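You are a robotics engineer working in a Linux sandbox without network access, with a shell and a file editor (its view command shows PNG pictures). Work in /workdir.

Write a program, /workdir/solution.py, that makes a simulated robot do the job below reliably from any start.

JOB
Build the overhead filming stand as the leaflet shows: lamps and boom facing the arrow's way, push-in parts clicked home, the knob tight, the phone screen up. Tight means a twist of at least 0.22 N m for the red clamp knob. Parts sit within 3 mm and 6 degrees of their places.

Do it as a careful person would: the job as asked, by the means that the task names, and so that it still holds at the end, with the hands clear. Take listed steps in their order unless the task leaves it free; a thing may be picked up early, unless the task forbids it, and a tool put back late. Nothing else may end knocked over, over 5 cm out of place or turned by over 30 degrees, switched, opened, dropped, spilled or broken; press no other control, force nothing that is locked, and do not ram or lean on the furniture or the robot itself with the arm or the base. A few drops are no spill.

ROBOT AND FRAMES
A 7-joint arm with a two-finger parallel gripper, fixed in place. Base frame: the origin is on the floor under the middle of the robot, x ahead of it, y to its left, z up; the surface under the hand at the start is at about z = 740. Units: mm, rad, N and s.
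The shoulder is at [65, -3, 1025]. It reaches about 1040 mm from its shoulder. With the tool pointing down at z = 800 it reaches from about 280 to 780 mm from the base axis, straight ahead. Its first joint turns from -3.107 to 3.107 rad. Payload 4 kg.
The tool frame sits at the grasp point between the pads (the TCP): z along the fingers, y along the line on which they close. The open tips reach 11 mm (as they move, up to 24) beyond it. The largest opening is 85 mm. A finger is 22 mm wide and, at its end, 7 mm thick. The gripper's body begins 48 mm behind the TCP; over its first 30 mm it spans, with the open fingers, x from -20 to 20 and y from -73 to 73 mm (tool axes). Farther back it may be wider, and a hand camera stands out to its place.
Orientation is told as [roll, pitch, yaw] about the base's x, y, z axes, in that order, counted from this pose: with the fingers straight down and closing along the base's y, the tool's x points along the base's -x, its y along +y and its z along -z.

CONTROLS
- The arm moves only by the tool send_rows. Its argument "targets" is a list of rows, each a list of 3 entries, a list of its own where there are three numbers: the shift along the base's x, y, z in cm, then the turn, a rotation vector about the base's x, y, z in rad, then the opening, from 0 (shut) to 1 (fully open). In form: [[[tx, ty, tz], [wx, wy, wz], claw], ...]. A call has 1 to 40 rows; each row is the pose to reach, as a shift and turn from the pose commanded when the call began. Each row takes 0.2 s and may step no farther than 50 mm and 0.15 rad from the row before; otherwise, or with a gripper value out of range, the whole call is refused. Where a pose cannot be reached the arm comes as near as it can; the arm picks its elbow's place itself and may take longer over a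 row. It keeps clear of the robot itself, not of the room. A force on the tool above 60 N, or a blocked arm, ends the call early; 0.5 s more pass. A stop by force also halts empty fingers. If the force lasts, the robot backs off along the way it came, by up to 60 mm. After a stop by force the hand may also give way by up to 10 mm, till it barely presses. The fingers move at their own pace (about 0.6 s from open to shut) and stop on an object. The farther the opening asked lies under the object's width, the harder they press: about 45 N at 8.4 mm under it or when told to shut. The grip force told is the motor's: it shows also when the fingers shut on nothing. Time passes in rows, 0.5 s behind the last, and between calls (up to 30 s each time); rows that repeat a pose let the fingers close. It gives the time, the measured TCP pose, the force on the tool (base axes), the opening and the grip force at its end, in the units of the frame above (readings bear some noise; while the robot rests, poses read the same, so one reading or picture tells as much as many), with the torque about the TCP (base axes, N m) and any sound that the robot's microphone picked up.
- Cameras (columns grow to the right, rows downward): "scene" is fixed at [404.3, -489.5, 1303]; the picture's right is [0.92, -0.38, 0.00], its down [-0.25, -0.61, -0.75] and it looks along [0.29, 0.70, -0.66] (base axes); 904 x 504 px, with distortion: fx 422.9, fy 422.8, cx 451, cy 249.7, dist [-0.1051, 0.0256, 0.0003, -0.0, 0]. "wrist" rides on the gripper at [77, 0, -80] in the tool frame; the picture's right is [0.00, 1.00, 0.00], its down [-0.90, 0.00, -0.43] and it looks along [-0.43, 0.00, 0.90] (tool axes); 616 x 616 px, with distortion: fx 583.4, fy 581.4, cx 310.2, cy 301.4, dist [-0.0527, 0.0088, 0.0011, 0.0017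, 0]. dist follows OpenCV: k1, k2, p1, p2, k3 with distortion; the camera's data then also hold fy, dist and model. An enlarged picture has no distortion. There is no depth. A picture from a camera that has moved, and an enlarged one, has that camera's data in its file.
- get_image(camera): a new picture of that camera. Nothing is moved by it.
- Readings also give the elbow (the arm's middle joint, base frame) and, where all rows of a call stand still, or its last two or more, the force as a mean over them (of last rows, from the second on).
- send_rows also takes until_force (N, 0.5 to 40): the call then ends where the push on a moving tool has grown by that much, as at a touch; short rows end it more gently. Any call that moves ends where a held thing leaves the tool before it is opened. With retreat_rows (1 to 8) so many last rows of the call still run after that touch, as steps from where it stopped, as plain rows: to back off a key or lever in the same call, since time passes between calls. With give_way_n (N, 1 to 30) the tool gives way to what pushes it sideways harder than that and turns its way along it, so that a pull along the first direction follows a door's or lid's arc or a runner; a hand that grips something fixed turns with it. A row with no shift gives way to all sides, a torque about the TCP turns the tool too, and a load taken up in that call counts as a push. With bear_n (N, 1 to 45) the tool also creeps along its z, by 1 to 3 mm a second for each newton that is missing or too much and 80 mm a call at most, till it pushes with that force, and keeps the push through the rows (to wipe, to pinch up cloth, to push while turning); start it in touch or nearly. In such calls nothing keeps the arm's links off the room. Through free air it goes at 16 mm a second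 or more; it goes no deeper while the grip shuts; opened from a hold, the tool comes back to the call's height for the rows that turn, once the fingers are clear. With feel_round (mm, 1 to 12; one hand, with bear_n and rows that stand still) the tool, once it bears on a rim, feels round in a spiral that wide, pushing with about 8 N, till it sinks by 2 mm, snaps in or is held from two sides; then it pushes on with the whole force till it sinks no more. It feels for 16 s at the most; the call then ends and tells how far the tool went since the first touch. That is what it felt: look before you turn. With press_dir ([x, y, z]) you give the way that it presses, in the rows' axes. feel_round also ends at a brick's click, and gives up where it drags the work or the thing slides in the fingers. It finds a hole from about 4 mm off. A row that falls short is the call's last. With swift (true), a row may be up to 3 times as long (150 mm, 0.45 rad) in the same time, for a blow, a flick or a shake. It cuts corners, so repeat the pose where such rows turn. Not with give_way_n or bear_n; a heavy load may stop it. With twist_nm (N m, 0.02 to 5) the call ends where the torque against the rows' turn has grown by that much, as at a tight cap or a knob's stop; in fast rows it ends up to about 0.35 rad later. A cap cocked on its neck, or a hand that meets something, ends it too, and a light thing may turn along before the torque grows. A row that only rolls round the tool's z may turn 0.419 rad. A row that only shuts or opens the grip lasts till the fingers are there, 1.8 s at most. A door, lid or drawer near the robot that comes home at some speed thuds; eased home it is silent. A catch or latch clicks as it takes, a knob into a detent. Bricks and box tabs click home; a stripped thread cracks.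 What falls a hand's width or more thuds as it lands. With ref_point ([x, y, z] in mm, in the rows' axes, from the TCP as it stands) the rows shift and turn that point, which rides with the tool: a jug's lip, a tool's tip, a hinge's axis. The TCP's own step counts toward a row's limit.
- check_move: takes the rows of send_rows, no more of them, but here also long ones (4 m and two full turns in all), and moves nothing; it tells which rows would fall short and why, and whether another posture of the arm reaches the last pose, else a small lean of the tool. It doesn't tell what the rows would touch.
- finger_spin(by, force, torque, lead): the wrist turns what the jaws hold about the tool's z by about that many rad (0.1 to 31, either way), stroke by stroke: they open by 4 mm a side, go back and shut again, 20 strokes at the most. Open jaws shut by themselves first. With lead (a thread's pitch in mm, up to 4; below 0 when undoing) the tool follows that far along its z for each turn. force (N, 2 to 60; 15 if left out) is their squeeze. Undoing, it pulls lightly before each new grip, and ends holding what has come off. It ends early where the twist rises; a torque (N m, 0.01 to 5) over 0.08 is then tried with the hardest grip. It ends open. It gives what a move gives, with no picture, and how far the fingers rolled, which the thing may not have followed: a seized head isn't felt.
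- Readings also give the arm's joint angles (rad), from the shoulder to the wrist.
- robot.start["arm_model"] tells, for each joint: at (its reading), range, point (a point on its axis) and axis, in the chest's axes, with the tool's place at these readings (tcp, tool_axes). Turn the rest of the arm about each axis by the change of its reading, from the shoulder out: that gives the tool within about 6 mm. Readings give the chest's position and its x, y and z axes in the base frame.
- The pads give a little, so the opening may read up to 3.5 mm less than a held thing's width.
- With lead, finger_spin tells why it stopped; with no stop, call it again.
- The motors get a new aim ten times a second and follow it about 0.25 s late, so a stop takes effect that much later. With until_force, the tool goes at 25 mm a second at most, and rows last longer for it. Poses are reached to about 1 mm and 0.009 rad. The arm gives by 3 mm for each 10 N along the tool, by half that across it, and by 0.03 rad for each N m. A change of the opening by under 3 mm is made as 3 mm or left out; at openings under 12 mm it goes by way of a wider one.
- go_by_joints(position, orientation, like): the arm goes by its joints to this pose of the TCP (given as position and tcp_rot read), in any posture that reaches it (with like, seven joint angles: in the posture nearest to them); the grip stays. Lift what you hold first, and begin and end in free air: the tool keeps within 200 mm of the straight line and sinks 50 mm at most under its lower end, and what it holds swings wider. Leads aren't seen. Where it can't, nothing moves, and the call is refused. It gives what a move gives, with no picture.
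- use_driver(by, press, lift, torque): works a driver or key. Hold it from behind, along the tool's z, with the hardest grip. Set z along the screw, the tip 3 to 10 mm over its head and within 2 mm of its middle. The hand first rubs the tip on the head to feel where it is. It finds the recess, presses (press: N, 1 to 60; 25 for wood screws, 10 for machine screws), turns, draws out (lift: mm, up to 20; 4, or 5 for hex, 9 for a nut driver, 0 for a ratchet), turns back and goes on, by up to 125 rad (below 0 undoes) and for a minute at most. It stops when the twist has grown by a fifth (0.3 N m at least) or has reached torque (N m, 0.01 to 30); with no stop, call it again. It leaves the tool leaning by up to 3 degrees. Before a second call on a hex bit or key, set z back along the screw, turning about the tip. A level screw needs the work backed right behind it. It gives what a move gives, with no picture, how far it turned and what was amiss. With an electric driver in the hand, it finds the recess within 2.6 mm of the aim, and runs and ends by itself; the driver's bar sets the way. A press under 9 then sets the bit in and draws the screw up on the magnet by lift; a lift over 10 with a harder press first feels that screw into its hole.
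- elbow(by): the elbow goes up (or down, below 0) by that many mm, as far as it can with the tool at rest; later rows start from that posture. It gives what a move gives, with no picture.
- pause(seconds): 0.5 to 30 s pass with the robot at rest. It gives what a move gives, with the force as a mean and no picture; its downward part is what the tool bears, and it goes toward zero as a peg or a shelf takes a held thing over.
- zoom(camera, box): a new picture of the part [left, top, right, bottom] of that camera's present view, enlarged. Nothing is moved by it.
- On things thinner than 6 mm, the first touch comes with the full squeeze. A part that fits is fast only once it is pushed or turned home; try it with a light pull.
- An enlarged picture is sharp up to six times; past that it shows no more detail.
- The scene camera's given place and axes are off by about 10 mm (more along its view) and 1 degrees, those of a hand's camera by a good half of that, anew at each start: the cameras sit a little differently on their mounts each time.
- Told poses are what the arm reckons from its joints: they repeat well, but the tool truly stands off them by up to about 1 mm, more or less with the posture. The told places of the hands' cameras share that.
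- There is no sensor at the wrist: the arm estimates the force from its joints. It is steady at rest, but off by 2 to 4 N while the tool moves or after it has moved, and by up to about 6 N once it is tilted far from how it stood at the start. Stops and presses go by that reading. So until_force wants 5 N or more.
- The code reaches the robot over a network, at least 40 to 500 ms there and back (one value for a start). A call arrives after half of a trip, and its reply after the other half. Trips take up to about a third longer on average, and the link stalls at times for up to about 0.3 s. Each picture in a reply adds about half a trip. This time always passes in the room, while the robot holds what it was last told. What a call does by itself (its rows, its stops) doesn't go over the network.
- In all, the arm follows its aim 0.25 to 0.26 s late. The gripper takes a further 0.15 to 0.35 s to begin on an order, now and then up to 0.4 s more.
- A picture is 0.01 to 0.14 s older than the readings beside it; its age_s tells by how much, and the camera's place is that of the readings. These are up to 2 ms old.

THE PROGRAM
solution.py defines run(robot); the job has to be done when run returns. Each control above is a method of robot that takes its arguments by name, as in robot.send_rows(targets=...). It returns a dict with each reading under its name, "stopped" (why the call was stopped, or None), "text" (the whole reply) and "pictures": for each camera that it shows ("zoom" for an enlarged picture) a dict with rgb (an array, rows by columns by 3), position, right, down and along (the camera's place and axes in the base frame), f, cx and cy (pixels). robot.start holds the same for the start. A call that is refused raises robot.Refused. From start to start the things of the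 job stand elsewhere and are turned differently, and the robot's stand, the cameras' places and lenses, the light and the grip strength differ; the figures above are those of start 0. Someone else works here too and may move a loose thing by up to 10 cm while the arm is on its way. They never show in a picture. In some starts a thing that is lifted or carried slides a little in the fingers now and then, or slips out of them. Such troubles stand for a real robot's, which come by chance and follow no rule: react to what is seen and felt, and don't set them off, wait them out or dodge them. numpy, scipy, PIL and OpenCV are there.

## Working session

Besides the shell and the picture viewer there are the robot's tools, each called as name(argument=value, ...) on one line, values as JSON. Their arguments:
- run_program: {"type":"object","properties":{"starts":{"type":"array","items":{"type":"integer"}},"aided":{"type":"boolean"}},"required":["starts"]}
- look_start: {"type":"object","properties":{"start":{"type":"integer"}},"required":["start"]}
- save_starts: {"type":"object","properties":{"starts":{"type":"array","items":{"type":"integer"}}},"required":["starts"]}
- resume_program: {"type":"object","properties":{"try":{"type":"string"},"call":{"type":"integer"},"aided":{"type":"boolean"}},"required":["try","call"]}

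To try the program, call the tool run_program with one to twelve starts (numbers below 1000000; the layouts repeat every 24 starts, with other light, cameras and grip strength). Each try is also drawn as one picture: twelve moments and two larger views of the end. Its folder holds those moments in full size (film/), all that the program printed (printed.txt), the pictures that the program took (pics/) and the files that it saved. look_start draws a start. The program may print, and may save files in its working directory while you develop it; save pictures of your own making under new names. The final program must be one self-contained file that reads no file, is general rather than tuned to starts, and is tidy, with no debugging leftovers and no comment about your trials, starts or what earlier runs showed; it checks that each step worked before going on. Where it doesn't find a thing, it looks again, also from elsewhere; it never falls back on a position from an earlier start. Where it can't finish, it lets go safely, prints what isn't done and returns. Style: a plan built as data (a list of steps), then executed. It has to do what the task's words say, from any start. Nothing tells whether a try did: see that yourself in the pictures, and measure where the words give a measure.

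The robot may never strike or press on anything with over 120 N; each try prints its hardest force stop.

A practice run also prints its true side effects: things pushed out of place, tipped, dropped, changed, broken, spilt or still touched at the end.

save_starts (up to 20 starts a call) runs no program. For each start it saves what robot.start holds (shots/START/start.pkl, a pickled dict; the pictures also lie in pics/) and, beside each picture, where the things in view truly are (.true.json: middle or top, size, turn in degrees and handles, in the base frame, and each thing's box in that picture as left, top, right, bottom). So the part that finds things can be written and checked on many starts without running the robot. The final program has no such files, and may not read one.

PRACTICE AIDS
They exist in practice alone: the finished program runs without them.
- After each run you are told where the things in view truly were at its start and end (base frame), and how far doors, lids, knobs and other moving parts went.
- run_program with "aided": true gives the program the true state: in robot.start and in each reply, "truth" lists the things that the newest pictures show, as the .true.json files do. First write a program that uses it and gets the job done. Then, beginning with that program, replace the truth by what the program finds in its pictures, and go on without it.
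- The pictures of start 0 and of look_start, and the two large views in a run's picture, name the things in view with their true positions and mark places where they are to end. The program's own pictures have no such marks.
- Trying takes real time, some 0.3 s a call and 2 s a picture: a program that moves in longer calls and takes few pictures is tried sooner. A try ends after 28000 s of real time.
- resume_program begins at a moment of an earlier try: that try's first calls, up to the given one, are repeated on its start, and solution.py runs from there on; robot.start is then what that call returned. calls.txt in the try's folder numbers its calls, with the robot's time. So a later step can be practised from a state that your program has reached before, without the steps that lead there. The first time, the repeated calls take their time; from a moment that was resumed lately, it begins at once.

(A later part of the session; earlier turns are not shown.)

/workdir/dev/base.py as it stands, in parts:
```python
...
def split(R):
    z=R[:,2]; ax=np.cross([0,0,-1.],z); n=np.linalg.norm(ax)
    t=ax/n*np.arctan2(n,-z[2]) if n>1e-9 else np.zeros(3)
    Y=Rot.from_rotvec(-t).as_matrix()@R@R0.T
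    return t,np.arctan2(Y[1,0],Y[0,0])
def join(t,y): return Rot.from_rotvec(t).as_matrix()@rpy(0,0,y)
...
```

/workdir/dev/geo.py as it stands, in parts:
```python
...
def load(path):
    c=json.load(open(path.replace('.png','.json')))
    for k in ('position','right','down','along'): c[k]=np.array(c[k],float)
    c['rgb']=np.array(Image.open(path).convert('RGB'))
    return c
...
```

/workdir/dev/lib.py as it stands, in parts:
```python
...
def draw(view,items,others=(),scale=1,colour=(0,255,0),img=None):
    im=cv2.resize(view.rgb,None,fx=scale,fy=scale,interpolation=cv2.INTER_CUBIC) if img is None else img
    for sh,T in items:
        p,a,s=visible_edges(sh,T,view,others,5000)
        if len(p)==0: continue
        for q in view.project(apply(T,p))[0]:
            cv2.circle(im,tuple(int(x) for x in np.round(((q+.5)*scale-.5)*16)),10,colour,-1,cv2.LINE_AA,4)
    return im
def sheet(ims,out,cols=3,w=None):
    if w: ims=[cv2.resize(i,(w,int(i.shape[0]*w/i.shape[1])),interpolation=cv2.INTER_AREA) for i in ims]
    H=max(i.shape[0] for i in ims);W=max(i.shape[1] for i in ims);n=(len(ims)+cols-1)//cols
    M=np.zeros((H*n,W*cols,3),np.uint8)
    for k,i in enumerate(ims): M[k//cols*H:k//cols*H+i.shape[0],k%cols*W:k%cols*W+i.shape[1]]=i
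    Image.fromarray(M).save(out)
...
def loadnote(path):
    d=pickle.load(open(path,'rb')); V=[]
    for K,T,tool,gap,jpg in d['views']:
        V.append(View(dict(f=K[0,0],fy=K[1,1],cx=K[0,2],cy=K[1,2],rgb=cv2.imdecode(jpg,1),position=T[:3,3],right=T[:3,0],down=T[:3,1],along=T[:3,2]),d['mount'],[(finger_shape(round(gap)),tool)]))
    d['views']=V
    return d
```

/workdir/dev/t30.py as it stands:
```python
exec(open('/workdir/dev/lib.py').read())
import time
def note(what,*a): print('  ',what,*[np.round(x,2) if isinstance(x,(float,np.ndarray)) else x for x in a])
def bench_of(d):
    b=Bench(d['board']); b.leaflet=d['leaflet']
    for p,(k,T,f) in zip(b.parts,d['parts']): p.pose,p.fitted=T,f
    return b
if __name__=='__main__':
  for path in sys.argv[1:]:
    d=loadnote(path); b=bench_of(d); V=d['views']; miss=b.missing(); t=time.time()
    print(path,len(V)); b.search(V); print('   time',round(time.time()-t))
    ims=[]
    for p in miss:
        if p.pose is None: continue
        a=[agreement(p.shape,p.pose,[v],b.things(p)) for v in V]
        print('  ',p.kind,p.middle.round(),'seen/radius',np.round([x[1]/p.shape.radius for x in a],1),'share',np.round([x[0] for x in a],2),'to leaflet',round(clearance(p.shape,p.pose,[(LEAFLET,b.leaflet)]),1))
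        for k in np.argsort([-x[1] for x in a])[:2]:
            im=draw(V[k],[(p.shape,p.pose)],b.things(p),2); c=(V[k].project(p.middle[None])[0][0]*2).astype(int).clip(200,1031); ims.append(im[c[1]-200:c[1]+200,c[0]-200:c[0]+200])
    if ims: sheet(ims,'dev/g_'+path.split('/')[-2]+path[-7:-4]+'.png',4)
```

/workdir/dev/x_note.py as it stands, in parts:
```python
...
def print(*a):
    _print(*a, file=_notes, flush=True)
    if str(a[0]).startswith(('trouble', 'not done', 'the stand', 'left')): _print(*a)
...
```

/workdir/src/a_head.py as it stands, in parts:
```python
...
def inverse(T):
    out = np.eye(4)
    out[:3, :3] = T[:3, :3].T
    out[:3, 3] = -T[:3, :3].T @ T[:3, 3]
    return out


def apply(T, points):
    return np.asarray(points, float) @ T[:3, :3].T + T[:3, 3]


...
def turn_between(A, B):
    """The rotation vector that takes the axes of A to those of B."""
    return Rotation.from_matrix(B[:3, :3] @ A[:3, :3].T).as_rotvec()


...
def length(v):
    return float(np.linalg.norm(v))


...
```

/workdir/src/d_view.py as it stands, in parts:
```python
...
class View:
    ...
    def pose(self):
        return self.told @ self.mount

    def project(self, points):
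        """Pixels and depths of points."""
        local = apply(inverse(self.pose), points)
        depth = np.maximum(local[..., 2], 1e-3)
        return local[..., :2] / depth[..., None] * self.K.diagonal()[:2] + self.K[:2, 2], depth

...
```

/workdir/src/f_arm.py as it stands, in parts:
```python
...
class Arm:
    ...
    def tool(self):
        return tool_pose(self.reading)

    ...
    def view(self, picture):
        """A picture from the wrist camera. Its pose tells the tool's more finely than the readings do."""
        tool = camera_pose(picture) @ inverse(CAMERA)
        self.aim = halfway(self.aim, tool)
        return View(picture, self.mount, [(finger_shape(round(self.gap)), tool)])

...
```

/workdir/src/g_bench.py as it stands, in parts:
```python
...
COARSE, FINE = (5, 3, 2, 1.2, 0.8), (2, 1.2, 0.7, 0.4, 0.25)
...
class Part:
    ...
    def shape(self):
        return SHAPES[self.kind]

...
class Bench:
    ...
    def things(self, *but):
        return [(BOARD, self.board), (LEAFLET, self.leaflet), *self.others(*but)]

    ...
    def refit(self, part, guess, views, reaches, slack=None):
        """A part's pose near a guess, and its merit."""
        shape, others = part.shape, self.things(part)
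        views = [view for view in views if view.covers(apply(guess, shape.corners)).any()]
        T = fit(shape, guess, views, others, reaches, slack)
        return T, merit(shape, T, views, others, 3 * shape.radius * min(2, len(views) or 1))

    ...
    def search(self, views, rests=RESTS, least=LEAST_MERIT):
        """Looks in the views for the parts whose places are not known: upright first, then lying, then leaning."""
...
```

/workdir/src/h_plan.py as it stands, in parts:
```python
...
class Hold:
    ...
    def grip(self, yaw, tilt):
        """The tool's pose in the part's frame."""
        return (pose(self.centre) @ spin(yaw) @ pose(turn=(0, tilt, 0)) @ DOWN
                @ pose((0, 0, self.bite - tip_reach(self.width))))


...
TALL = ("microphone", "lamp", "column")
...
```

```bash
cd /workdir; cat > dev/t31.py <<'E'
exec(open('/workdir/dev/t30.py').read().split("if __name__")[0])
def note(*a): pass
for s in map(int,sys.argv[1:]):
    last=None; grip=None
    for path in sorted(glob.glob(f'runs/018_start{s}/n???.pkl')):
        d=pickle.load(open(path,'rb')); what=d['what']
        if what=='before grasp': grip=None
        if what!='in hand' or d['kind'] not in TALL: continue
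        d=loadnote(path); b=bench_of(d); part=b.parts[d['index']]; view=d['views'][0]; tool=view.hand[0][1]
        first=grip is None
        if first: grip=inverse(d['prior'])@tool
        P=tool@inverse(grip)
        tight=b.refit(part,P,[view],FINE,(tool[:3,:3],(1,.7,1,.01,.02,.015)))
        tighter=b.refit(part,P,[view],FINE,(tool[:3,:3],(.4,.7,.4,.01,.008,.015)))
        fits=[]
        for x,z,tilt in ((0,0,0),(0,5,0),(0,-5,0),(4,0,0),(-4,0,0),(0,0,.12),(0,0,-.12)):
            fits.append(b.refit(part,tool@pose((x,0,z),(0,tilt,0))@inverse(grip),[view],(4,3,*FINE),(tool[:3,:3],(5,.7,5,.01,.15,.015))))
        loose=max(fits,key=second)
        pitch=np.degrees(np.arctan2(-grip[2,0],-grip[2,2]))
        f=lambda r:f"m{r[1]:.2f} tip {(r[0][:3,3]-P[:3,3]).round(1)} {np.degrees(length(turn_between(P,r[0]))):.1f}°"
        if length(loose[0][:3,3]-P[:3,3])>1.8 or length(tight[0][:3,3]-P[:3,3])>1.8: print(s,path[-7:-4],'*' if first else ' ',part.kind[:4],f'p{pitch:.0f}','| tighter',f(tighter),'| tight',f(tight),'| loose',f(loose),flush=True)
E
export OMP_NUM_THREADS=1; (timeout 560 python3 dev/t31.py 0 1 2 3 4 5 > /tmp/a.txt &  timeout 560 python3 dev/t31.py 10 6 7 8 9 11 > /tmp/b.txt; wait); cat /tmp/a.txt /tmp/b.txt
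```

```text
0 009   micr p-21 | tighter m0.62 tip [ 0.  -0.6 -0.3] 0.5° | tight m0.66 tip [-0.2 -1.4 -0.9] 0.7° | loose m0.71 tip [ 1.6  5.2 -3.7] 6.3°
0 015   micr p-21 | tighter m0.57 tip [-0.4 -0.1 -0.2] 0.2° | tight m0.64 tip [-0.1 -1.6 -1.1] 0.8° | loose m0.73 tip [ 1.4  4.4 -3.9] 5.7°
0 017   micr p-21 | tighter m0.73 tip [ 0.1 -0.9 -0.3] 0.7° | tight m0.78 tip [ 0.1 -1.1 -1.1] 0.7° | loose m0.78 tip [ 0.1 -1.1 -1.6] 0.6°
0 019   micr p-21 | tighter m0.76 tip [ 0.2 -1.  -0.4] 0.8° | tight m0.81 tip [ 0.1 -1.1 -1.3] 0.7° | loose m0.79 tip [ 0.1 -1.2 -1.7] 0.7°
0 021   micr p-21 | tighter m0.55 tip [-0.4 -0.1 -0.1] 0.2° | tight m0.65 tip [-0.1 -1.8 -1.2] 1.0° | loose m0.70 tip [ 1.1  4.  -4. ] 5.2°
1 008   micr p5 | tighter m0.64 tip [0.1 0.1 0.4] 0.4° | tight m0.65 tip [-0.3 -0.4  0.4] 0.9° | loose m0.77 tip [-2.  -2.1 -0.4] 3.8°
1 010   micr p5 | tighter m0.64 tip [-0.1 -0.1  0.4] 0.6° | tight m0.66 tip [-0.5 -0.6  0.4] 1.2° | loose m0.75 tip [-1.9 -2.2 -0.3] 3.6°
1 012   micr p5 | tighter m0.65 tip [ 0.  -0.   0.4] 0.5° | tight m0.65 tip [-0.1 -0.1  0.4] 0.7° | loose m0.75 tip [-2.  -2.1 -0.5] 3.6°
1 014   micr p5 | tighter m0.75 tip [0.1 0.2 0.3] 0.5° | tight m0.75 tip [-0.1 -0.1  0.2] 0.8° | loose m0.78 tip [-2.6 -2.7 -0.8] 4.6°
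1 039 * lamp p-15 | tighter m0.71 tip [-0.3 -0.3 -0.2] 0.5° | tight m0.70 tip [-1.2 -0.1 -0.3] 0.9° | loose m0.76 tip [-4.  -0.   0.7] 3.3°
1 041   lamp p-15 | tighter m0.63 tip [-0.6 -0.3 -0.2] 0.6° | tight m0.67 tip [-2.4 -0.2 -0. ] 2.0° | loose m0.68 tip [-3.4 -0.1  0.3] 2.8°
1 043   lamp p-15 | tighter m0.65 tip [-0.6  0.  -0.3] 0.5° | tight m0.65 tip [-0.7  0.1 -0.4] 0.5° | loose m0.70 tip [-4.   0.   0.4] 3.3°
1 045   lamp p-15 | tighter m0.63 tip [-0.4  0.1 -0.3] 0.4° | tight m0.66 tip [-2.2 -0.1 -0.1] 1.8° | loose m0.72 tip [-3.6  0.1  0.4] 3.0°
1 047   lamp p-15 | tighter m0.64 tip [-0.4  0.  -0.3] 0.4° | tight m0.65 tip [-2.2 -0.1 -0. ] 1.8° | loose m0.69 tip [-3.7 -0.   0.5] 3.1°
1 049   lamp p-15 | tighter m0.65 tip [-0.3  0.  -0.3] 0.3° | tight m0.65 tip [-0.3  0.  -0.3] 0.3° | loose m0.68 tip [-2.7 -0.2  0.2] 2.3°
1 051   lamp p-15 | tighter m0.62 tip [-0.4  0.1 -0.3] 0.4° | tight m0.65 tip [-2.1 -0.1  0. ] 1.8° | loose m0.69 tip [-3.6  0.   0.5] 3.0°
1 053   lamp p-15 | tighter m0.64 tip [-0.3 -0.  -0.2] 0.4° | tight m0.65 tip [-2.1 -0.2  0.1] 1.8° | loose m0.69 tip [-3.7 -0.1  0.6] 3.1°
1 055   lamp p-15 | tighter m0.66 tip [-0.2 -0.  -0.2] 0.3° | tight m0.66 tip [-0.2 -0.  -0.3] 0.3° | loose m0.66 tip [-2.8 -0.1  0.3] 2.3°
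1 057   lamp p-15 | tighter m0.73 tip [-0.1  0.  -0.2] 0.2° | tight m0.80 tip [-2.2 -0.   0.3] 1.9° | loose m0.80 tip [-2.3 -0.   0.3] 2.0°
2 021 * lamp p-5 | tighter m0.27 tip [-0.1 -0.   0.2] 0.7° | tight m0.26 tip [-0.   0.1  0.5] 0.8° | loose m0.35 tip [ 0.2  0.2 -8.6] 1.2°
2 023   lamp p-5 | tighter m0.30 tip [0.4 0.3 0.1] 1.1° | tight m0.30 tip [ 0.4  0.7 -0.4] 1.0° | loose m0.40 tip [ 0.  13.2 -7. ] 7.5°
2 025   lamp p-5 | tighter m0.30 tip [-0.3  0.3 -0. ] 0.5° | tight m0.30 tip [-0.3  0.4 -0.4] 0.4° | loose m0.38 tip [ 0.2 -1.7 -8.1] 0.9°
2 027   lamp p-5 | tighter m0.27 tip [0.3 0.2 0. ] 0.7° | tight m0.28 tip [ 0.3  1.1 -0.4] 1.0° | loose m0.40 tip [ 0.6 -8.5 -1.1] 3.4°
2 029   lamp p-5 | tighter m0.27 tip [-0.3  0.4 -0.1] 0.4° | tight m0.30 tip [-0.2  1.5 -0.2] 1.2° | loose m0.34 tip [ 0.4 -3.6 -7.6] 0.3°
2 031   lamp p-5 | tighter m0.28 tip [-0.4  0.2 -0. ] 0.2° | tight m0.27 tip [-0.6 -0.9  0.1] 0.9° | loose m0.39 tip [ 0.2 -1.4 -8. ] 1.6°
3 007 * micr p0 | tighter m0.67 tip [-0.3 -0.2 -0.8] 0.6° | tight m0.70 tip [-0.2  0.1 -1.5] 0.5° | loose m0.71 tip [-0.1  0.1 -1.8] 0.4°
3 009   micr p0 | tighter m0.69 tip [-0.4 -0.1 -0.9] 0.5° | tight m0.70 tip [-0.5 -0.2 -1.6] 0.4° | loose m0.71 tip [-0.4 -0.1 -2. ] 0.5°
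3 011   micr p0 | tighter m0.69 tip [-0.2  0.1 -0.9] 0.7° | tight m0.66 tip [ 0.1  0.4 -1.3] 0.9° | loose m0.69 tip [ 0.5  0.9 -1.5] 1.2°
3 019   lamp p-5 | tighter m0.70 tip [ 0.3 -0.6 -0.7] 0.6° | tight m0.70 tip [ 0.2 -0.9 -1.6] 0.4° | loose m0.71 tip [ 0.3 -1.  -2. ] 0.2°
3 028   lamp p-26 | tighter m0.73 tip [ 0.4 -0.7 -0.1] 0.8° | tight m0.72 tip [ 0.1 -1.   0.2] 1.1° | loose m0.75 tip [ 0.4 -3.   3.4] 3.1°
3 030   lamp p-26 | tighter m0.73 tip [ 0.3 -0.8 -0.2] 0.9° | tight m0.74 tip [ 0.1 -1.  -0.2] 1.1° | loose m0.74 tip [-0.1 -3.   3.9] 3.1°
4 021   lamp p-0 | tighter m0.77 tip [ 0.3 -0.3 -0.5] 0.6° | tight m0.78 tip [ 0.3 -0.3 -0.7] 0.6° | loose m0.78 tip [ 0.2  2.1 -0.9] 1.5°
4 039   colu p-0 | tighter m0.82 tip [ 0.8 -1.1 -0.2] 0.6° | tight m0.82 tip [ 0.7 -1.6 -0.2] 0.7° | loose m0.82 tip [ 0.7 -1.8 -0.1] 0.8°
5 008   micr p-5 | tighter m0.75 tip [ 0.5 -0.3 -0. ] 0.6° | tight m0.73 tip [ 0.6 -0.4  0.1] 0.7° | loose m0.71 tip [ 1.9 -0.4 -0.5] 1.8°
5 023 * lamp p15 | tighter m0.64 tip [ 0.1 -0.6 -0.3] 0.9° | tight m0.70 tip [ 1.6 -0.7 -0.3] 2.3° | loose m0.74 tip [ 2.6 -0.7 -0.1] 2.8°
5 025   lamp p15 | tighter m0.66 tip [ 0.5 -0.7 -0.2] 1.0° | tight m0.73 tip [ 2.2 -0.7 -0.3] 2.7° | loose m0.74 tip [ 3.3 -0.6 -0. ] 3.2°
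5 027   lamp p15 | tighter m0.64 tip [ 0.2 -0.2 -0.2] 0.5° | tight m0.72 tip [ 1.2 -0.2 -0.4] 2.0° | loose m0.74 tip [ 3.5 -0.1 -0.1] 3.3°
10 011 * micr p-26 | tighter m0.13 tip [-0.1  0.2 -0. ] 0.0° | tight m0.25 tip [ 0.3  0.8 -0.2] 0.8° | loose m0.47 tip [  0.3  -4.9 -17.2] 4.7°
10 013   micr p-26 | tighter m0.11 tip [ 0.   0.1 -0. ] 0.2° | tight m0.25 tip [ 0.2  0.6 -0.1] 1.0° | loose m0.45 tip [  0.4  -3.4 -17.4] 4.7°
10 015   micr p-26 | tighter m0.11 tip [ 0.   0.4 -0. ] 0.1° | tight m0.25 tip [ 0.3  0.7 -0.1] 0.9° | loose m0.46 tip [  0.4  -3.7 -17.8] 4.8°
10 021 * lamp p-41 | tighter m0.51 tip [-0.   0.1  0.1] 0.3° | tight m0.52 tip [-0.   0.1  0.4] 0.2° | loose m0.70 tip [-8.2 -0.3 -3.9] 4.9°
10 023   lamp p-41 | tighter m0.54 tip [-0.1  0.2 -0.2] 0.4° | tight m0.59 tip [-1.   0.1 -2.2] 0.4° | loose m0.71 tip [11.1 -0.2 -4.1] 8.1°
10 025   lamp p-41 | tighter m0.53 tip [-0.1  0.2 -0.1] 0.4° | tight m0.58 tip [-0.7  0.1 -2. ] 0.4° | loose m0.72 tip [12.3  0.2 -5.7] 9.0°
10 027   lamp p-41 | tighter m0.49 tip [-0.1  0.2  0.1] 0.4° | tight m0.59 tip [-0.8  0.1 -2.2] 0.4° | loose m0.71 tip [ 4.5 -0.  -5. ] 3.7°
10 029   lamp p-41 | tighter m0.51 tip [-0.1  0.2 -0.1] 0.7° | tight m0.56 tip [-0.6  0.2 -1.7] 0.5° | loose m0.73 tip [13.4 -0.3 -3.8] 9.5°
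10 031   lamp p-41 | tighter m0.49 tip [-0.1  0.2 -0. ] 0.4° | tight m0.59 tip [-0.9  0.  -2.1] 0.2° | loose m0.69 tip [17.4 -0.2 -4.4] 12.4°
10 033   lamp p-41 | tighter m0.55 tip [-0.1  0.1 -0.2] 0.1° | tight m0.58 tip [-1.1  0.1 -2.2] 0.3° | loose m0.74 tip [13.  -0.  -5.6] 9.5°
10 035   lamp p-41 | tighter m0.50 tip [-0.1  0.1  0.1] 0.7° | tight m0.60 tip [-1.   0.1 -2.1] 0.3° | loose m0.73 tip [11.3 -0.2 -4.1] 8.2°
10 037   lamp p-41 | tighter m0.49 tip [-0.1  0.2 -0.1] 0.8° | tight m0.58 tip [-1.1  0.1 -2. ] 0.2° | loose m0.70 tip [-7.  -0.3 -0.9] 3.8°
10 039   lamp p-41 | tighter m0.46 tip [ 0.  0. -0.] 0.1° | tight m0.47 tip [0.1 0.  0.2] 0.3° | loose m0.74 tip [ 9.  0. -8.] 7.1°
10 071   lamp p0 | tighter m0.67 tip [ 0.4 -0.4 -0.2] 0.4° | tight m0.74 tip [ 0.3 -1.9 -1.2] 0.7° | loose m0.73 tip [ 0.6  2.9 -2.9] 4.3°
6 008   micr p-5 | tighter m0.75 tip [-0.4  0.7 -0.2] 0.7° | tight m0.76 tip [-0.5  0.9 -0.4] 0.7° | loose m0.80 tip [-0.4 -2.  -1.9] 3.0°
7 014 * lamp p5 | tighter m0.66 tip [-0.  -1.   0.3] 0.6° | tight m0.76 tip [-0.  -2.1 -0.2] 0.5° | loose m0.79 tip [-0.  -2.7 -1.6] 0.8°
7 016   lamp p5 | tighter m0.62 tip [ 0.1 -0.   0.4] 0.7° | tight m0.80 tip [-0.  -1.6 -1.1] 1.2° | loose m0.80 tip [-0.  -1.7 -1.4] 1.3°
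7 018   lamp p5 | tighter m0.63 tip [ 0.1 -1.1  0.4] 0.5° | tight m0.82 tip [ 0.  -1.3 -1.3] 1.5° | loose m0.82 tip [ 0.1 -1.4 -1.6] 1.6°
8 011   micr p-21 | tighter m0.62 tip [-0.3 -0.4 -0.3] 0.2° | tight m0.66 tip [-1.  -0.9 -0.8] 0.7° | loose m0.67 tip [ 2.  4. -4.] 5.2°
8 026 * lamp p-57 | tighter m0.67 tip [0.3 0.4 0.1] 0.6° | tight m0.76 tip [-0.1  2.7  0.1] 2.0° | loose m0.76 tip [-0.1  2.8 -0.1] 2.1°
8 028   lamp p-57 | tighter m0.64 tip [0.3 0.2 0.1] 0.6° | tight m0.64 tip [0.1 1.5 1. ] 1.0° | loose m0.74 tip [-0.1  2.8 -0.6] 2.2°
8 030   lamp p-57 | tighter m0.68 tip [ 0.4  0.3 -0. ] 0.6° | tight m0.76 tip [-0.2  2.6  0.1] 1.9° | loose m0.76 tip [-0.1  2.8 -0.2] 2.1°
11 004 * micr p-21 | tighter m0.74 tip [-0.1 -0.2 -0.5] 0.2° | tight m0.80 tip [-0.1 -0.1 -1.5] 0.3° | loose m0.82 tip [-0.  -0.  -2.2] 0.5°
11 006   micr p-21 | tighter m0.75 tip [-0.  -0.2 -0.5] 0.2° | tight m0.80 tip [-0.  -0.  -1.3] 0.2° | loose m0.80 tip [ 0.   0.  -2.2] 0.4°
11 008   micr p-21 | tighter m0.73 tip [-0.1 -0.3 -0.5] 0.1° | tight m0.69 tip [ 0.8  0.7 -1.3] 0.8° | loose m0.70 tip [-0.2 -0.5 -2.3] 0.8°
11 014 * lamp p15 | tighter m0.45 tip [-0.1 -0.3 -0.1] 0.2° | tight m0.46 tip [-0.1 -0.5 -0.5] 0.3° | loose m0.78 tip [ 0.1 -1.7 -4. ] 1.0°
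11 016   lamp p15 | tighter m0.41 tip [-0.1 -0.  -0.2] 0.2° | tight m0.42 tip [-0.1 -0.5 -0.9] 0.2° | loose m0.76 tip [ 0.1 -1.6 -4. ] 1.0°
11 018   lamp p15 | tighter m0.36 tip [-0.3 -0.4 -0.2] 0.4° | tight m0.42 tip [ 0.   0.6 -1.4] 0.9° | loose m0.78 tip [ 0.1 -1.6 -4. ] 1.1°
```

```bash
cd /workdir; cat > dev/t32.py <<'E'
exec(open('/workdir/dev/t30.py').read().split("if __name__")[0])
ims=[]
for a in sys.argv[1:]:
    s,n=a.split(':'); d=loadnote(f'runs/018_start{s}/n{n}.pkl'); b=bench_of(d); p=b.parts[d['index']]; v=d['views'][0]
    im=draw(v,[(p.shape,d['T'])],b.things(p),1); c=v.project(apply(d['T'],[p.shape.middle]))[0][0].astype(int).clip([130,200],[486,416])
    g=(255*(v.rgb/255.)**.7).astype(np.uint8)
    ims+=[cv2.resize(np.hstack([x[c[1]-200:c[1]+200,c[0]-130:c[0]+130] for x in (g,im)]),None,fx=1,fy=1)]
sheet(ims,'dev/m1.png',3)
E
python3 dev/t32.py 0:009 1:039 10:023 1:008 2:021 10:011 5:025 8:028 11:014
```

```text
(no output)
```

View /workdir/dev/m1.png

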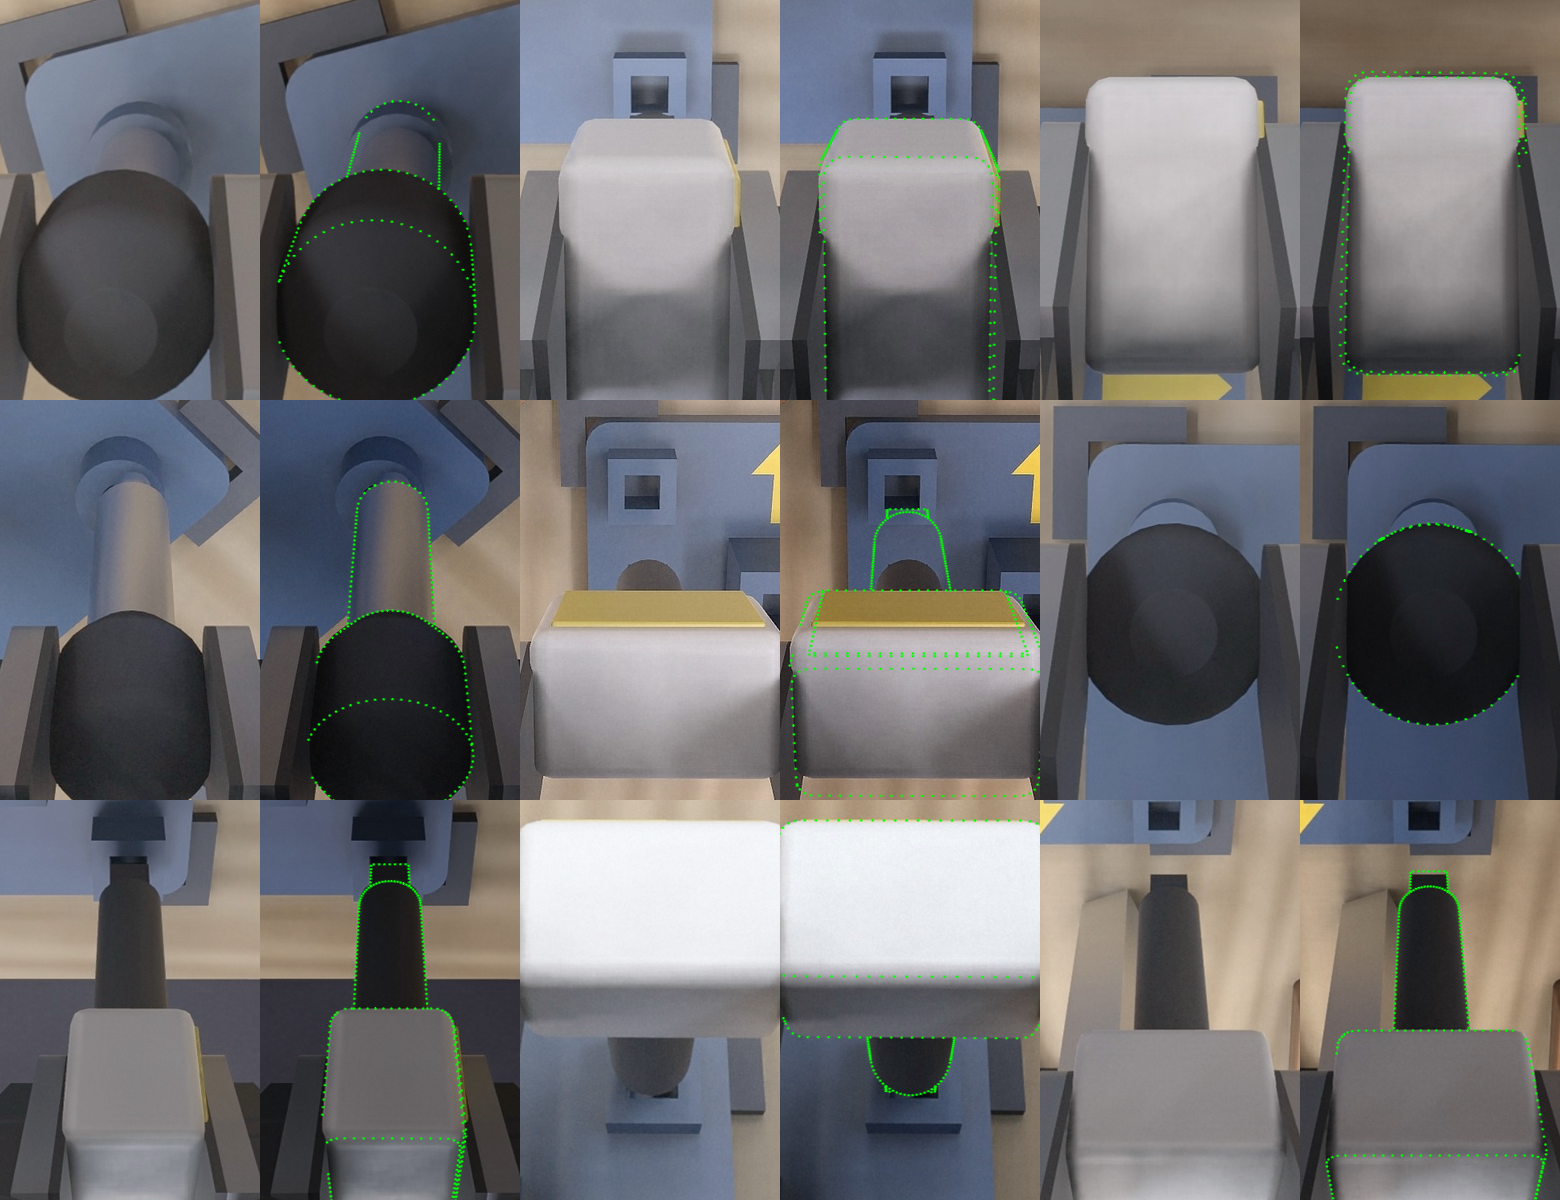

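```bash
cd /workdir; for s in 2 4; do echo start $s; grep -n -B3 -A7 "slipped" runs/018_start$s/printed.txt | cut -c1-230; done; grep -c . runs/018_start2/log.txt
```

```text
start 2
203-  grasp cost 0.00 w 38 skew 0.00 open 58.0 grip [-0.   -0.   25.83] rpy [ 0. -0. 75.]
204-  [73] before grasp weight m 0.87 d [ 0.07 -0.4   0.64] [ 0.3 -0.   0. ] at [340.16 323.44 741.15] rpy [  0.    0.2 -87.8]
205-      > 409 t 1004.3 {} F [-0.1, -0.1, -0.5] Mz -0.14 gap 26.2 p [386.4, 294.4, 840.8] stopped in row 4: the held thing left the tool; the commanded pose is now the measured one
206:trouble: the weight slipped
207-  [74] search for ['weight'] in 4 views
208-  found weight 1 0.76 [358.72 310.84 745.62]
209-  seek crad [ 510 -153  762] t4; phon [ 554 -286  763] t0; weig [ 389 -278  748] t0; weig [359 311 746] t0
210-  [75] locate weight m 0.84 d [-0.5  -0.41 -1.16] [ 0.   0.  -1.2] at [ 388.63 -278.24  739.73] rpy [  0.  -0. -80.]
211-  [76] locate weight m 0.85 d [-0.43  0.32  1.57] [ -0.    0.  -18.1] at [358.29 311.16 740.19] rpy [-0.  -0.  -1.7]
212-  grasp cost 0.00 w 38 skew 0.00 open 58.0 grip [-0.   -0.   25.83] rpy [ 0. -0. 30.]
213-  [77] before grasp weight m 0.85 d [-0.02 -0.16  0.76] [ 0.2 -0.2  0. ] at [358.27 311.   740.95] rpy [  0.2   0.2 -91.7]
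--
242-  grasp cost 0.04 w 40 skew 0.00 open 60.0 grip [ 0.    0.   31.57] rpy [  0.  -0. -90.]
243-  [97] before grasp cradle m 0.76 d [0.09 0.63 0.92] [0.8 0.4 0.1] at [ 509.81 -152.76  750.86] rpy [-2.5  0.2 90.9]
244-      > 491 t 1202.1 {} F [1.4, 0.5, -1.4] Mz -0.02 gap 0.0 p [532.1, -135.8, 993.4] heard: thud | stopped in row 16: the held thing left the tool; the commanded pose is now the measured one
245:trouble: the cradle slipped
246-  [98] search for ['cradle'] in 4 views
247-  found cradle 1 0.45 [ 490.22 -136.31  759.27]
248-  found cradle 2 0.69 [ 489.69 -135.24  764.42]
249-  seek crad [ 490 -135  764] t167; phon [ 554 -286  763] t0
250-  [99] locate cradle m 0.73 d [0.54 0.54 0.39] [-0.3 -0.2  0.1] at [ 489.22 -132.23  776.25] rpy [174.8  12.5  89.7]
251-  grasp None
252-  park cradle None
start 4
190-  grasp cost 0.01 w 38 skew 0.00 open 58.0 grip [-0.    0.   25.83] rpy [ 0. -0.  0.]
191-  [73] before grasp weight m 0.78 d [ 0.26 -0.01  0.2 ] [0.2 0.6 0. ] at [390.79 273.02 741.35] rpy [  1.6  -1.  -77.2]
192-      > 369 t 757.5 {} F [-3.5, -0.3, 2.2] Mz 0.04 gap 0.0 p [447.1, 240.4, 1022.0] heard: thud | stopped in row 12: the held thing left the tool; the commanded pose is now the measured one
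193:trouble: the weight slipped
194-  [74] search for ['weight'] in 4 views
195-  found weight 1 0.57 [430.84 254.16 747.85]
196-  seek crad [ 443 -169  754] t0; phon [ 556 -335  764] t0; weig [431 254 748] t0
197-  [75] locate weight m 0.77 d [ 0.14 -0.61 -0.7 ] [-1.  -2.8 10. ] at [430.98 253.55 740.16] rpy [  0.   -3.  -15.5]
198-  grasp cost 0.01 w 38 skew 0.00 open 58.0 grip [ 0.   -0.   25.83] rpy [  0.   0. 165.]
199-  [76] before grasp weight m 0.59 d [-0.07  0.06  0.7 ] [0.4 0.5 0.2] at [430.9  253.61 740.85] rpy [   2.4    0.3 -105.2]
200-  [77] in hand weight m 0.94 d [ 0.75 -0.69  0.43] [-0.   2.3  0.1] at [567.88  16.87 997.03] rpy [ -2.   -0.2 -91.8]
411
```

```bash
cd /workdir; python3 - <<'E'
import re
for s in (2,3,4,5,6,7,8,10,11):
    out=[];tw=[]
    for l in open(f'runs/018_start{s}/printed.txt'):
        w=l.split()
        if not w: continue
        if w[0]=='twist': tw.append(w[1].replace('0.','.'))
        if w[0]=='stroke':
            m=re.search(r'stroke (\S+) (\d+) \[(.*?)\] \[(.*?)\]',l); z=float(m.group(3).split()[2]); F=m.group(4).split(',')[2]
            out.append(f"z{z:.1f} F{F.strip()} t{m.group(1)}"+(f" P{m.group(2)}" if m.group(2)!='0' else '')+(' <'+' '.join(tw)+'>' if tw else '')); tw=[]
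    print(s,' | '.join(out))
E
grep -n "knob" runs/018_start7/printed.txt | cut -c1-170 | head -20; grep -h "knob" runs/018_start3/*.txt | grep -i "went\|turn\|N m" | cut -c1-300 | head
```

```text
2 z5.1 F5.3 t0.0 | z3.9 F4.7 t-0.1 | z3.7 F4.0 t0.0 | z3.2 F5.9 t-0.02 | z2.8 F5.7 t0.06 <-.04 .02 .1 -.03 .06> | z2.6 F8.1 t-0.02 | z1.6 F5.2 t-0.02 | z0.9 F5.9 t-0.03 <.07 .05 -.02 -.03 -.03> | z0.2 F5.0 t-0.02 | z0.4 F7.5 t-0.06 <-.01 -.02 -.07 -.11 -.06> | z-0.4 F3.2 t-0.07 | z-0.4 F5.0 t0.01 <.22 .22 .15 .12 .01> | z-0.4 F5.9 t0.43 <.14 .16 .24 .33 .42 .43>
3 z5.4 F6.7 t0.0 | z4.3 F5.2 t-0.03 <.04 -.07 .01 .03 -.03> | z3.8 F3.0 t-0.04 | z3.3 F4.1 t0.0 | z2.9 F4.7 t0.0 <-.01 -.02 -.06 -.06 .0> | z2.7 F6.9 t0.0 <-.09 .07 .03 .0 .0> | z2.1 F6.1 t0.01 | z1.4 F7.1 t-0.07 <.04 .01 -.07 -.17 -.07> | z0.2 F5.0 t-0.07 <-.01 -.07 -.12 -.08 -.07> | z0.9 F9.5 t0.04 <.05 .08 .05 .07 .04> | z0.0 F7.8 t-0.18 | z-0.9 F3.8 t-0.02 | z-0.7 F6.5 t-0.07 | z-0.2 F4.4 t0.42 <.15 .23 .28 .31 .32 .33 .39 .42>
4 z5.1 F11.6 t0.0 | z3.6 F7.7 t0.0 | z3.0 F9.0 t-0.04 <.18 .18 .23 .11 -.04> | z2.5 F4.5 t0.09 <.05 .06 .15 .08 .09> | z2.6 F7.8 t0.14 | z2.1 F6.4 t0.04 | z1.3 F6.2 t0.0 | z1.1 F8.9 t0.15 | z-0.1 F8.9 t0.12 | z-0.6 F7.8 t0.01 | z-0.5 F8.9 t-0.07 | z0.1 F7.7 t0.5 P1 <.03 .5 .5>
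5 z5.1 F6.9 t0.0 | z3.7 F4.8 t0.05 | z3.4 F5.4 t-0.1 | z3.1 F4.3 t-0.03 | z1.8 F5.2 t-0.03 | z1.3 F5.1 t0.04 | z0.9 F5.1 t0.0 | z0.3 F5.9 t-0.01 | z-0.2 F4.9 t0.0 | z-0.9 F5.6 t-0.02 | z-0.2 F5.9 t0.56 <.2 .2 .19 .31 .32 .36 .56>
6 z5.1 F4.8 t0.0 | z4.5 F4.8 t-0.03 | z3.8 F5.3 t0.0 | z4.0 F4.4 t-0.04 | z3.6 F6.9 t-0.02 <.07 -.02 .0 -.01 -.02> | z2.1 F4.0 t0.0 | z1.6 F4.7 t-0.05 | z1.5 F5.2 t-0.02 | z0.7 F4.3 t0.07 | z0.0 F3.8 t0.0 | z-0.7 F3.7 t0.39 <.22 .18 .29 .32 .39 .39>
7 z4.9 F2.6 t0.0 | z5.0 F5.2 t0.01 <.03 .04 .02 .04 .01> | z3.8 F3.4 t-0.04 | z3.3 F3.9 t0.0 | z2.9 F3.9 t-0.26 | z2.0 F4.4 t-0.02 | z1.5 F3.3 t0.04 | z0.9 F4.1 t0.0 | z0.3 F3.6 t-0.01 | z0.4 F4.1 t0.12 <.16 .17 .32 .26 .23 .23 .09 .12> | z-0.6 F3.0 t0.09 <.2 .17 .15 .1 .09> | z-0.7 F4.9 t0.0 | z-0.3 F3.8 t0.45 <.24 .3 .29 .19 .28 .33 .42 .45>
8 z5.5 F7.9 t0.0 | z3.5 F3.8 t0.01 | z2.8 F4.8 t0.04 <-.02 -.06 .02 .01 .04> | z3.6 F4.0 t0.0 | z2.8 F4.4 t0.11 | z2.3 F5.2 t0.0 | z2.0 F4.4 t-0.08 <-.01 .01 .02 .03 -.08> | z1.3 F2.9 t0.01 | z0.1 F4.4 t-0.09 | z-0.1 F3.7 t0.05 | z-0.7 F4.6 t0.0 | z-0.1 F3.6 t0.46 <.16 .15 .22 .18 .32 .41 .46>
10 z5.7 F8.4 t0.0 | z4.7 F6.7 t0.04 <.26 .17 .03 .13 .19 .08 .04> | z4.5 F5.6 t0.08 | z3.5 F5.9 t0.0 | z3.5 F6.6 t0.02 | z2.6 F6.9 t0.02 <.08 .17 .01 .01 .02> | z2.4 F8.7 t0.07 <.14 .17 .14 .24 .2 .24 .1 .07> | z1.4 F7.1 t-0.04 <.07 -.05 .02 -.01 -.04> | z1.2 F8.8 t-0.17 <.08 -.05 -.23 -.24 -.17> | z0.8 F9.4 t0.01 <.05 .14 .2 .1 .01> | z2.0 F6.5 t0.0 | z1.5 F5.6 t0.06 <.15 -.03 .14 .22 .15 .18 .11 .06> | z1.9 F9.2 t-0.01 <-.05 -.02 -.01 -.06 -.01> | z0.4 F5.8 t0.04 | z0.5 F8.7 t0.1 <.28 .24 .26 .1 .1> | z-0.3 F7.1 t0.53 <.09 .12 .07 .18 .2 .18 .26 .46 .53>
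11 z5.5 F5.8 t0.0 | z4.0 F5.2 t0.04 | z4.4 F4.0 t-0.02 <.01 .01 .01 -.04 -.02> | z3.7 F4.7 t-0.02 | z3.3 F4.8 t-0.08 <-.07 -.07 -.05 -.02 -.08> | z2.1 F5.6 t-0.06 | z1.7 F6.1 t0.12 <.06 .14 .16 .13 .12> | z1.3 F5.9 t0.0 | z0.5 F5.8 t0.01 | z0.4 F6.3 t0.05 <.06 .0 .06 .03 .05> | z-0.3 F7.4 t0.13 | z-0.2 F5.0 t0.4 <.05 .15 .12 .23 .2 .39 .4>
1:  [1] search for ['cradle', 'boom', 'phone', 'knob', 'weight', 'weight', 'lamp', 'lamp', 'column', 'microphone'] in 9 views
5:  found knob 1 0.63 [395.9  266.77 747.27]
12:  survey crad [ 448 -155  753] t0; boom [ 690 -203  778] t0; phon [ 556 -285  763] t0; knob [396 267 747] t8; weig [518 271 757] t0; weig [445 152 747] t4; lamp [670 3
17:  ahead knob 0.01
117:STEP 5 knob after call 198 t 375.6 wall 969 cpu 55 {'send_rows': 669, 'get_image': 103, 'zoom': 49}
118:  [48] locate knob m 0.62 d [-1.59  0.58  1.04] [-0.6  5.6  0.4] at [395.28 267.36 741.38] rpy [ -0.   -2.5 -10.1]
120:  [49] before grasp knob m 0.80 d [-0.73 -0.2   0.15] [ 0.6  0.6 -0.5] at [394.55 267.16 741.53] rpy [   1.8    0.5 -100.6]
121:  [50] in hand knob m 0.72 d [-0.96  0.54 -1.12] [-0.   1.4  0.3] at [540.35  27.08 968.94] rpy [ -1.    0.  -89.9]
123:  [52] in hand knob m 0.75 d [-0.05  0.08 -0.22] [-0.2  0.3 -0. ] at [574.57  36.14 933.66] rpy [ -0.3  -0.2 -89.9]
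126:  [54] in hand knob m 0.74 d [ 0.03 -0.01 -0.06] [ 0.  -0.2  0. ] at [574.17  36.67 928.38] rpy [  0.2   0.3 -89.9]
172:  [56] inspect knob m 0.33 d [ 0.68 -0.02 -4.76] [-1.4  1.1  6.9] at [574.85  36.65 923.62] rpy [ -1.  -1. -83.]
174:trouble: the knob is not in its place
175:  [58] search for ['knob'] in 9 views
176:  found knob 1 0.0 [782.   106.   747.83]
177:  [59] search for ['knob'] in 17 views
178:  found knob 1 0.0 [ 606.6  -853.85  753.09]
179:  found knob 2 0.23 [786.15 -63.17 773.34]
180:  found knob 8 0.36 [779.4  -66.16 762.95]
181:  survey crad [ 448 -155  753] t0; phon [ 556 -285  763] t0; knob MISSING; weig [518 271 757] t0; weig [445 152 747] t4
182:trouble: no knob was found
```

```bash
cd /workdir; python3 - <<'E'
import re,numpy as np
for s in (2,3,4,5,6,7,8,10,11):
    P=open(f'runs/018_start{s}/printed.txt').read()
    a=int(re.search(r'STEP 5 .*call (\d+)',P).group(1)); m=re.search(r'STEP 6 .*call (\d+)',P); b=int(m.group(1)) if m else 9999
    R=[]
    for l in open(f'runs/018_start{s}/log.txt'):
        m=re.match(r'(\d+) t (\S+) rows (\d+) p (\[.*?\]) rot (\[.*?\]) F (\[.*?\]) M (\[.*?\]) gap (\S+)',l)
        if a<int(m.group(1))<b: R.append((eval(m.group(7))[2],float(m.group(8)),eval(m.group(5))[2]))
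    print(s,' '.join(f"{x[0]:.2f}>{y[0]:.2f}" for x,y in zip(R,R[1:]) if 36<x[1]<44 and y[1]>48))
E
```

```text
2 0.09>0.06 -0.11>-0.12 0.07>0.07 0.04>0.03 0.12>0.09 0.02>-0.02 0.01>-0.02 0.00>-0.03 0.00>-0.03 -0.04>-0.08 -0.05>-0.08 0.03>-0.01 0.45>-0.08
3 0.16>0.13 0.13>0.09 0.07>0.05 0.15>0.16 0.15>0.12 0.15>0.12 0.16>0.13 0.09>0.07 0.09>0.05 0.19>0.16 -0.03>-0.06 0.10>0.07 0.03>-0.01 0.52>0.12
4 0.05>0.02 0.06>0.04 0.02>-0.02 0.14>0.12 0.20>0.21 0.13>0.11 0.12>0.09 0.27>0.26 0.25>0.22 0.16>0.13 0.06>0.03 0.63>0.21
5 0.14>0.08 0.24>0.21 0.04>0.02 0.08>0.05 0.05>0.03 0.15>0.14 0.11>0.04 0.08>0.07 0.09>0.07 0.06>0.05 0.64>0.12
6 0.12>0.07 0.05>0.03 0.11>0.07 0.04>0.02 0.06>0.02 0.10>0.07 0.03>0.00 0.03>-0.01 0.14>0.12 0.06>0.04 0.45>0.08
7 0.14>0.11 0.15>0.13 0.05>0.03 0.11>0.09 -0.18>-0.21 0.03>-0.01 0.12>0.09 0.10>0.08 0.07>0.00 0.20>0.15 0.18>0.20 0.10>0.07 0.55>-0.07
8 0.12>0.09 0.15>0.11 0.17>0.15 0.12>0.06 0.25>0.22 0.12>0.08 0.04>0.00 0.14>0.11 0.03>0.01 0.18>0.14 0.13>0.09 0.59>0.14
10 0.06>0.02 0.10>0.07 0.23>0.21 0.13>0.10 0.18>0.16 0.18>0.16 0.22>0.19 0.12>0.08 -0.02>-0.07 0.16>0.12 0.06>0.10 0.12>0.09 0.05>0.01 0.15>0.11 0.21>0.18 0.63>0.20
11 0.06>0.05 0.13>0.10 0.07>0.03 0.04>-0.01 -0.02>-0.05 -0.01>-0.03 0.17>0.12 0.06>0.03 0.07>0.03 0.11>0.13 0.19>0.15 0.46>-0.02
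```

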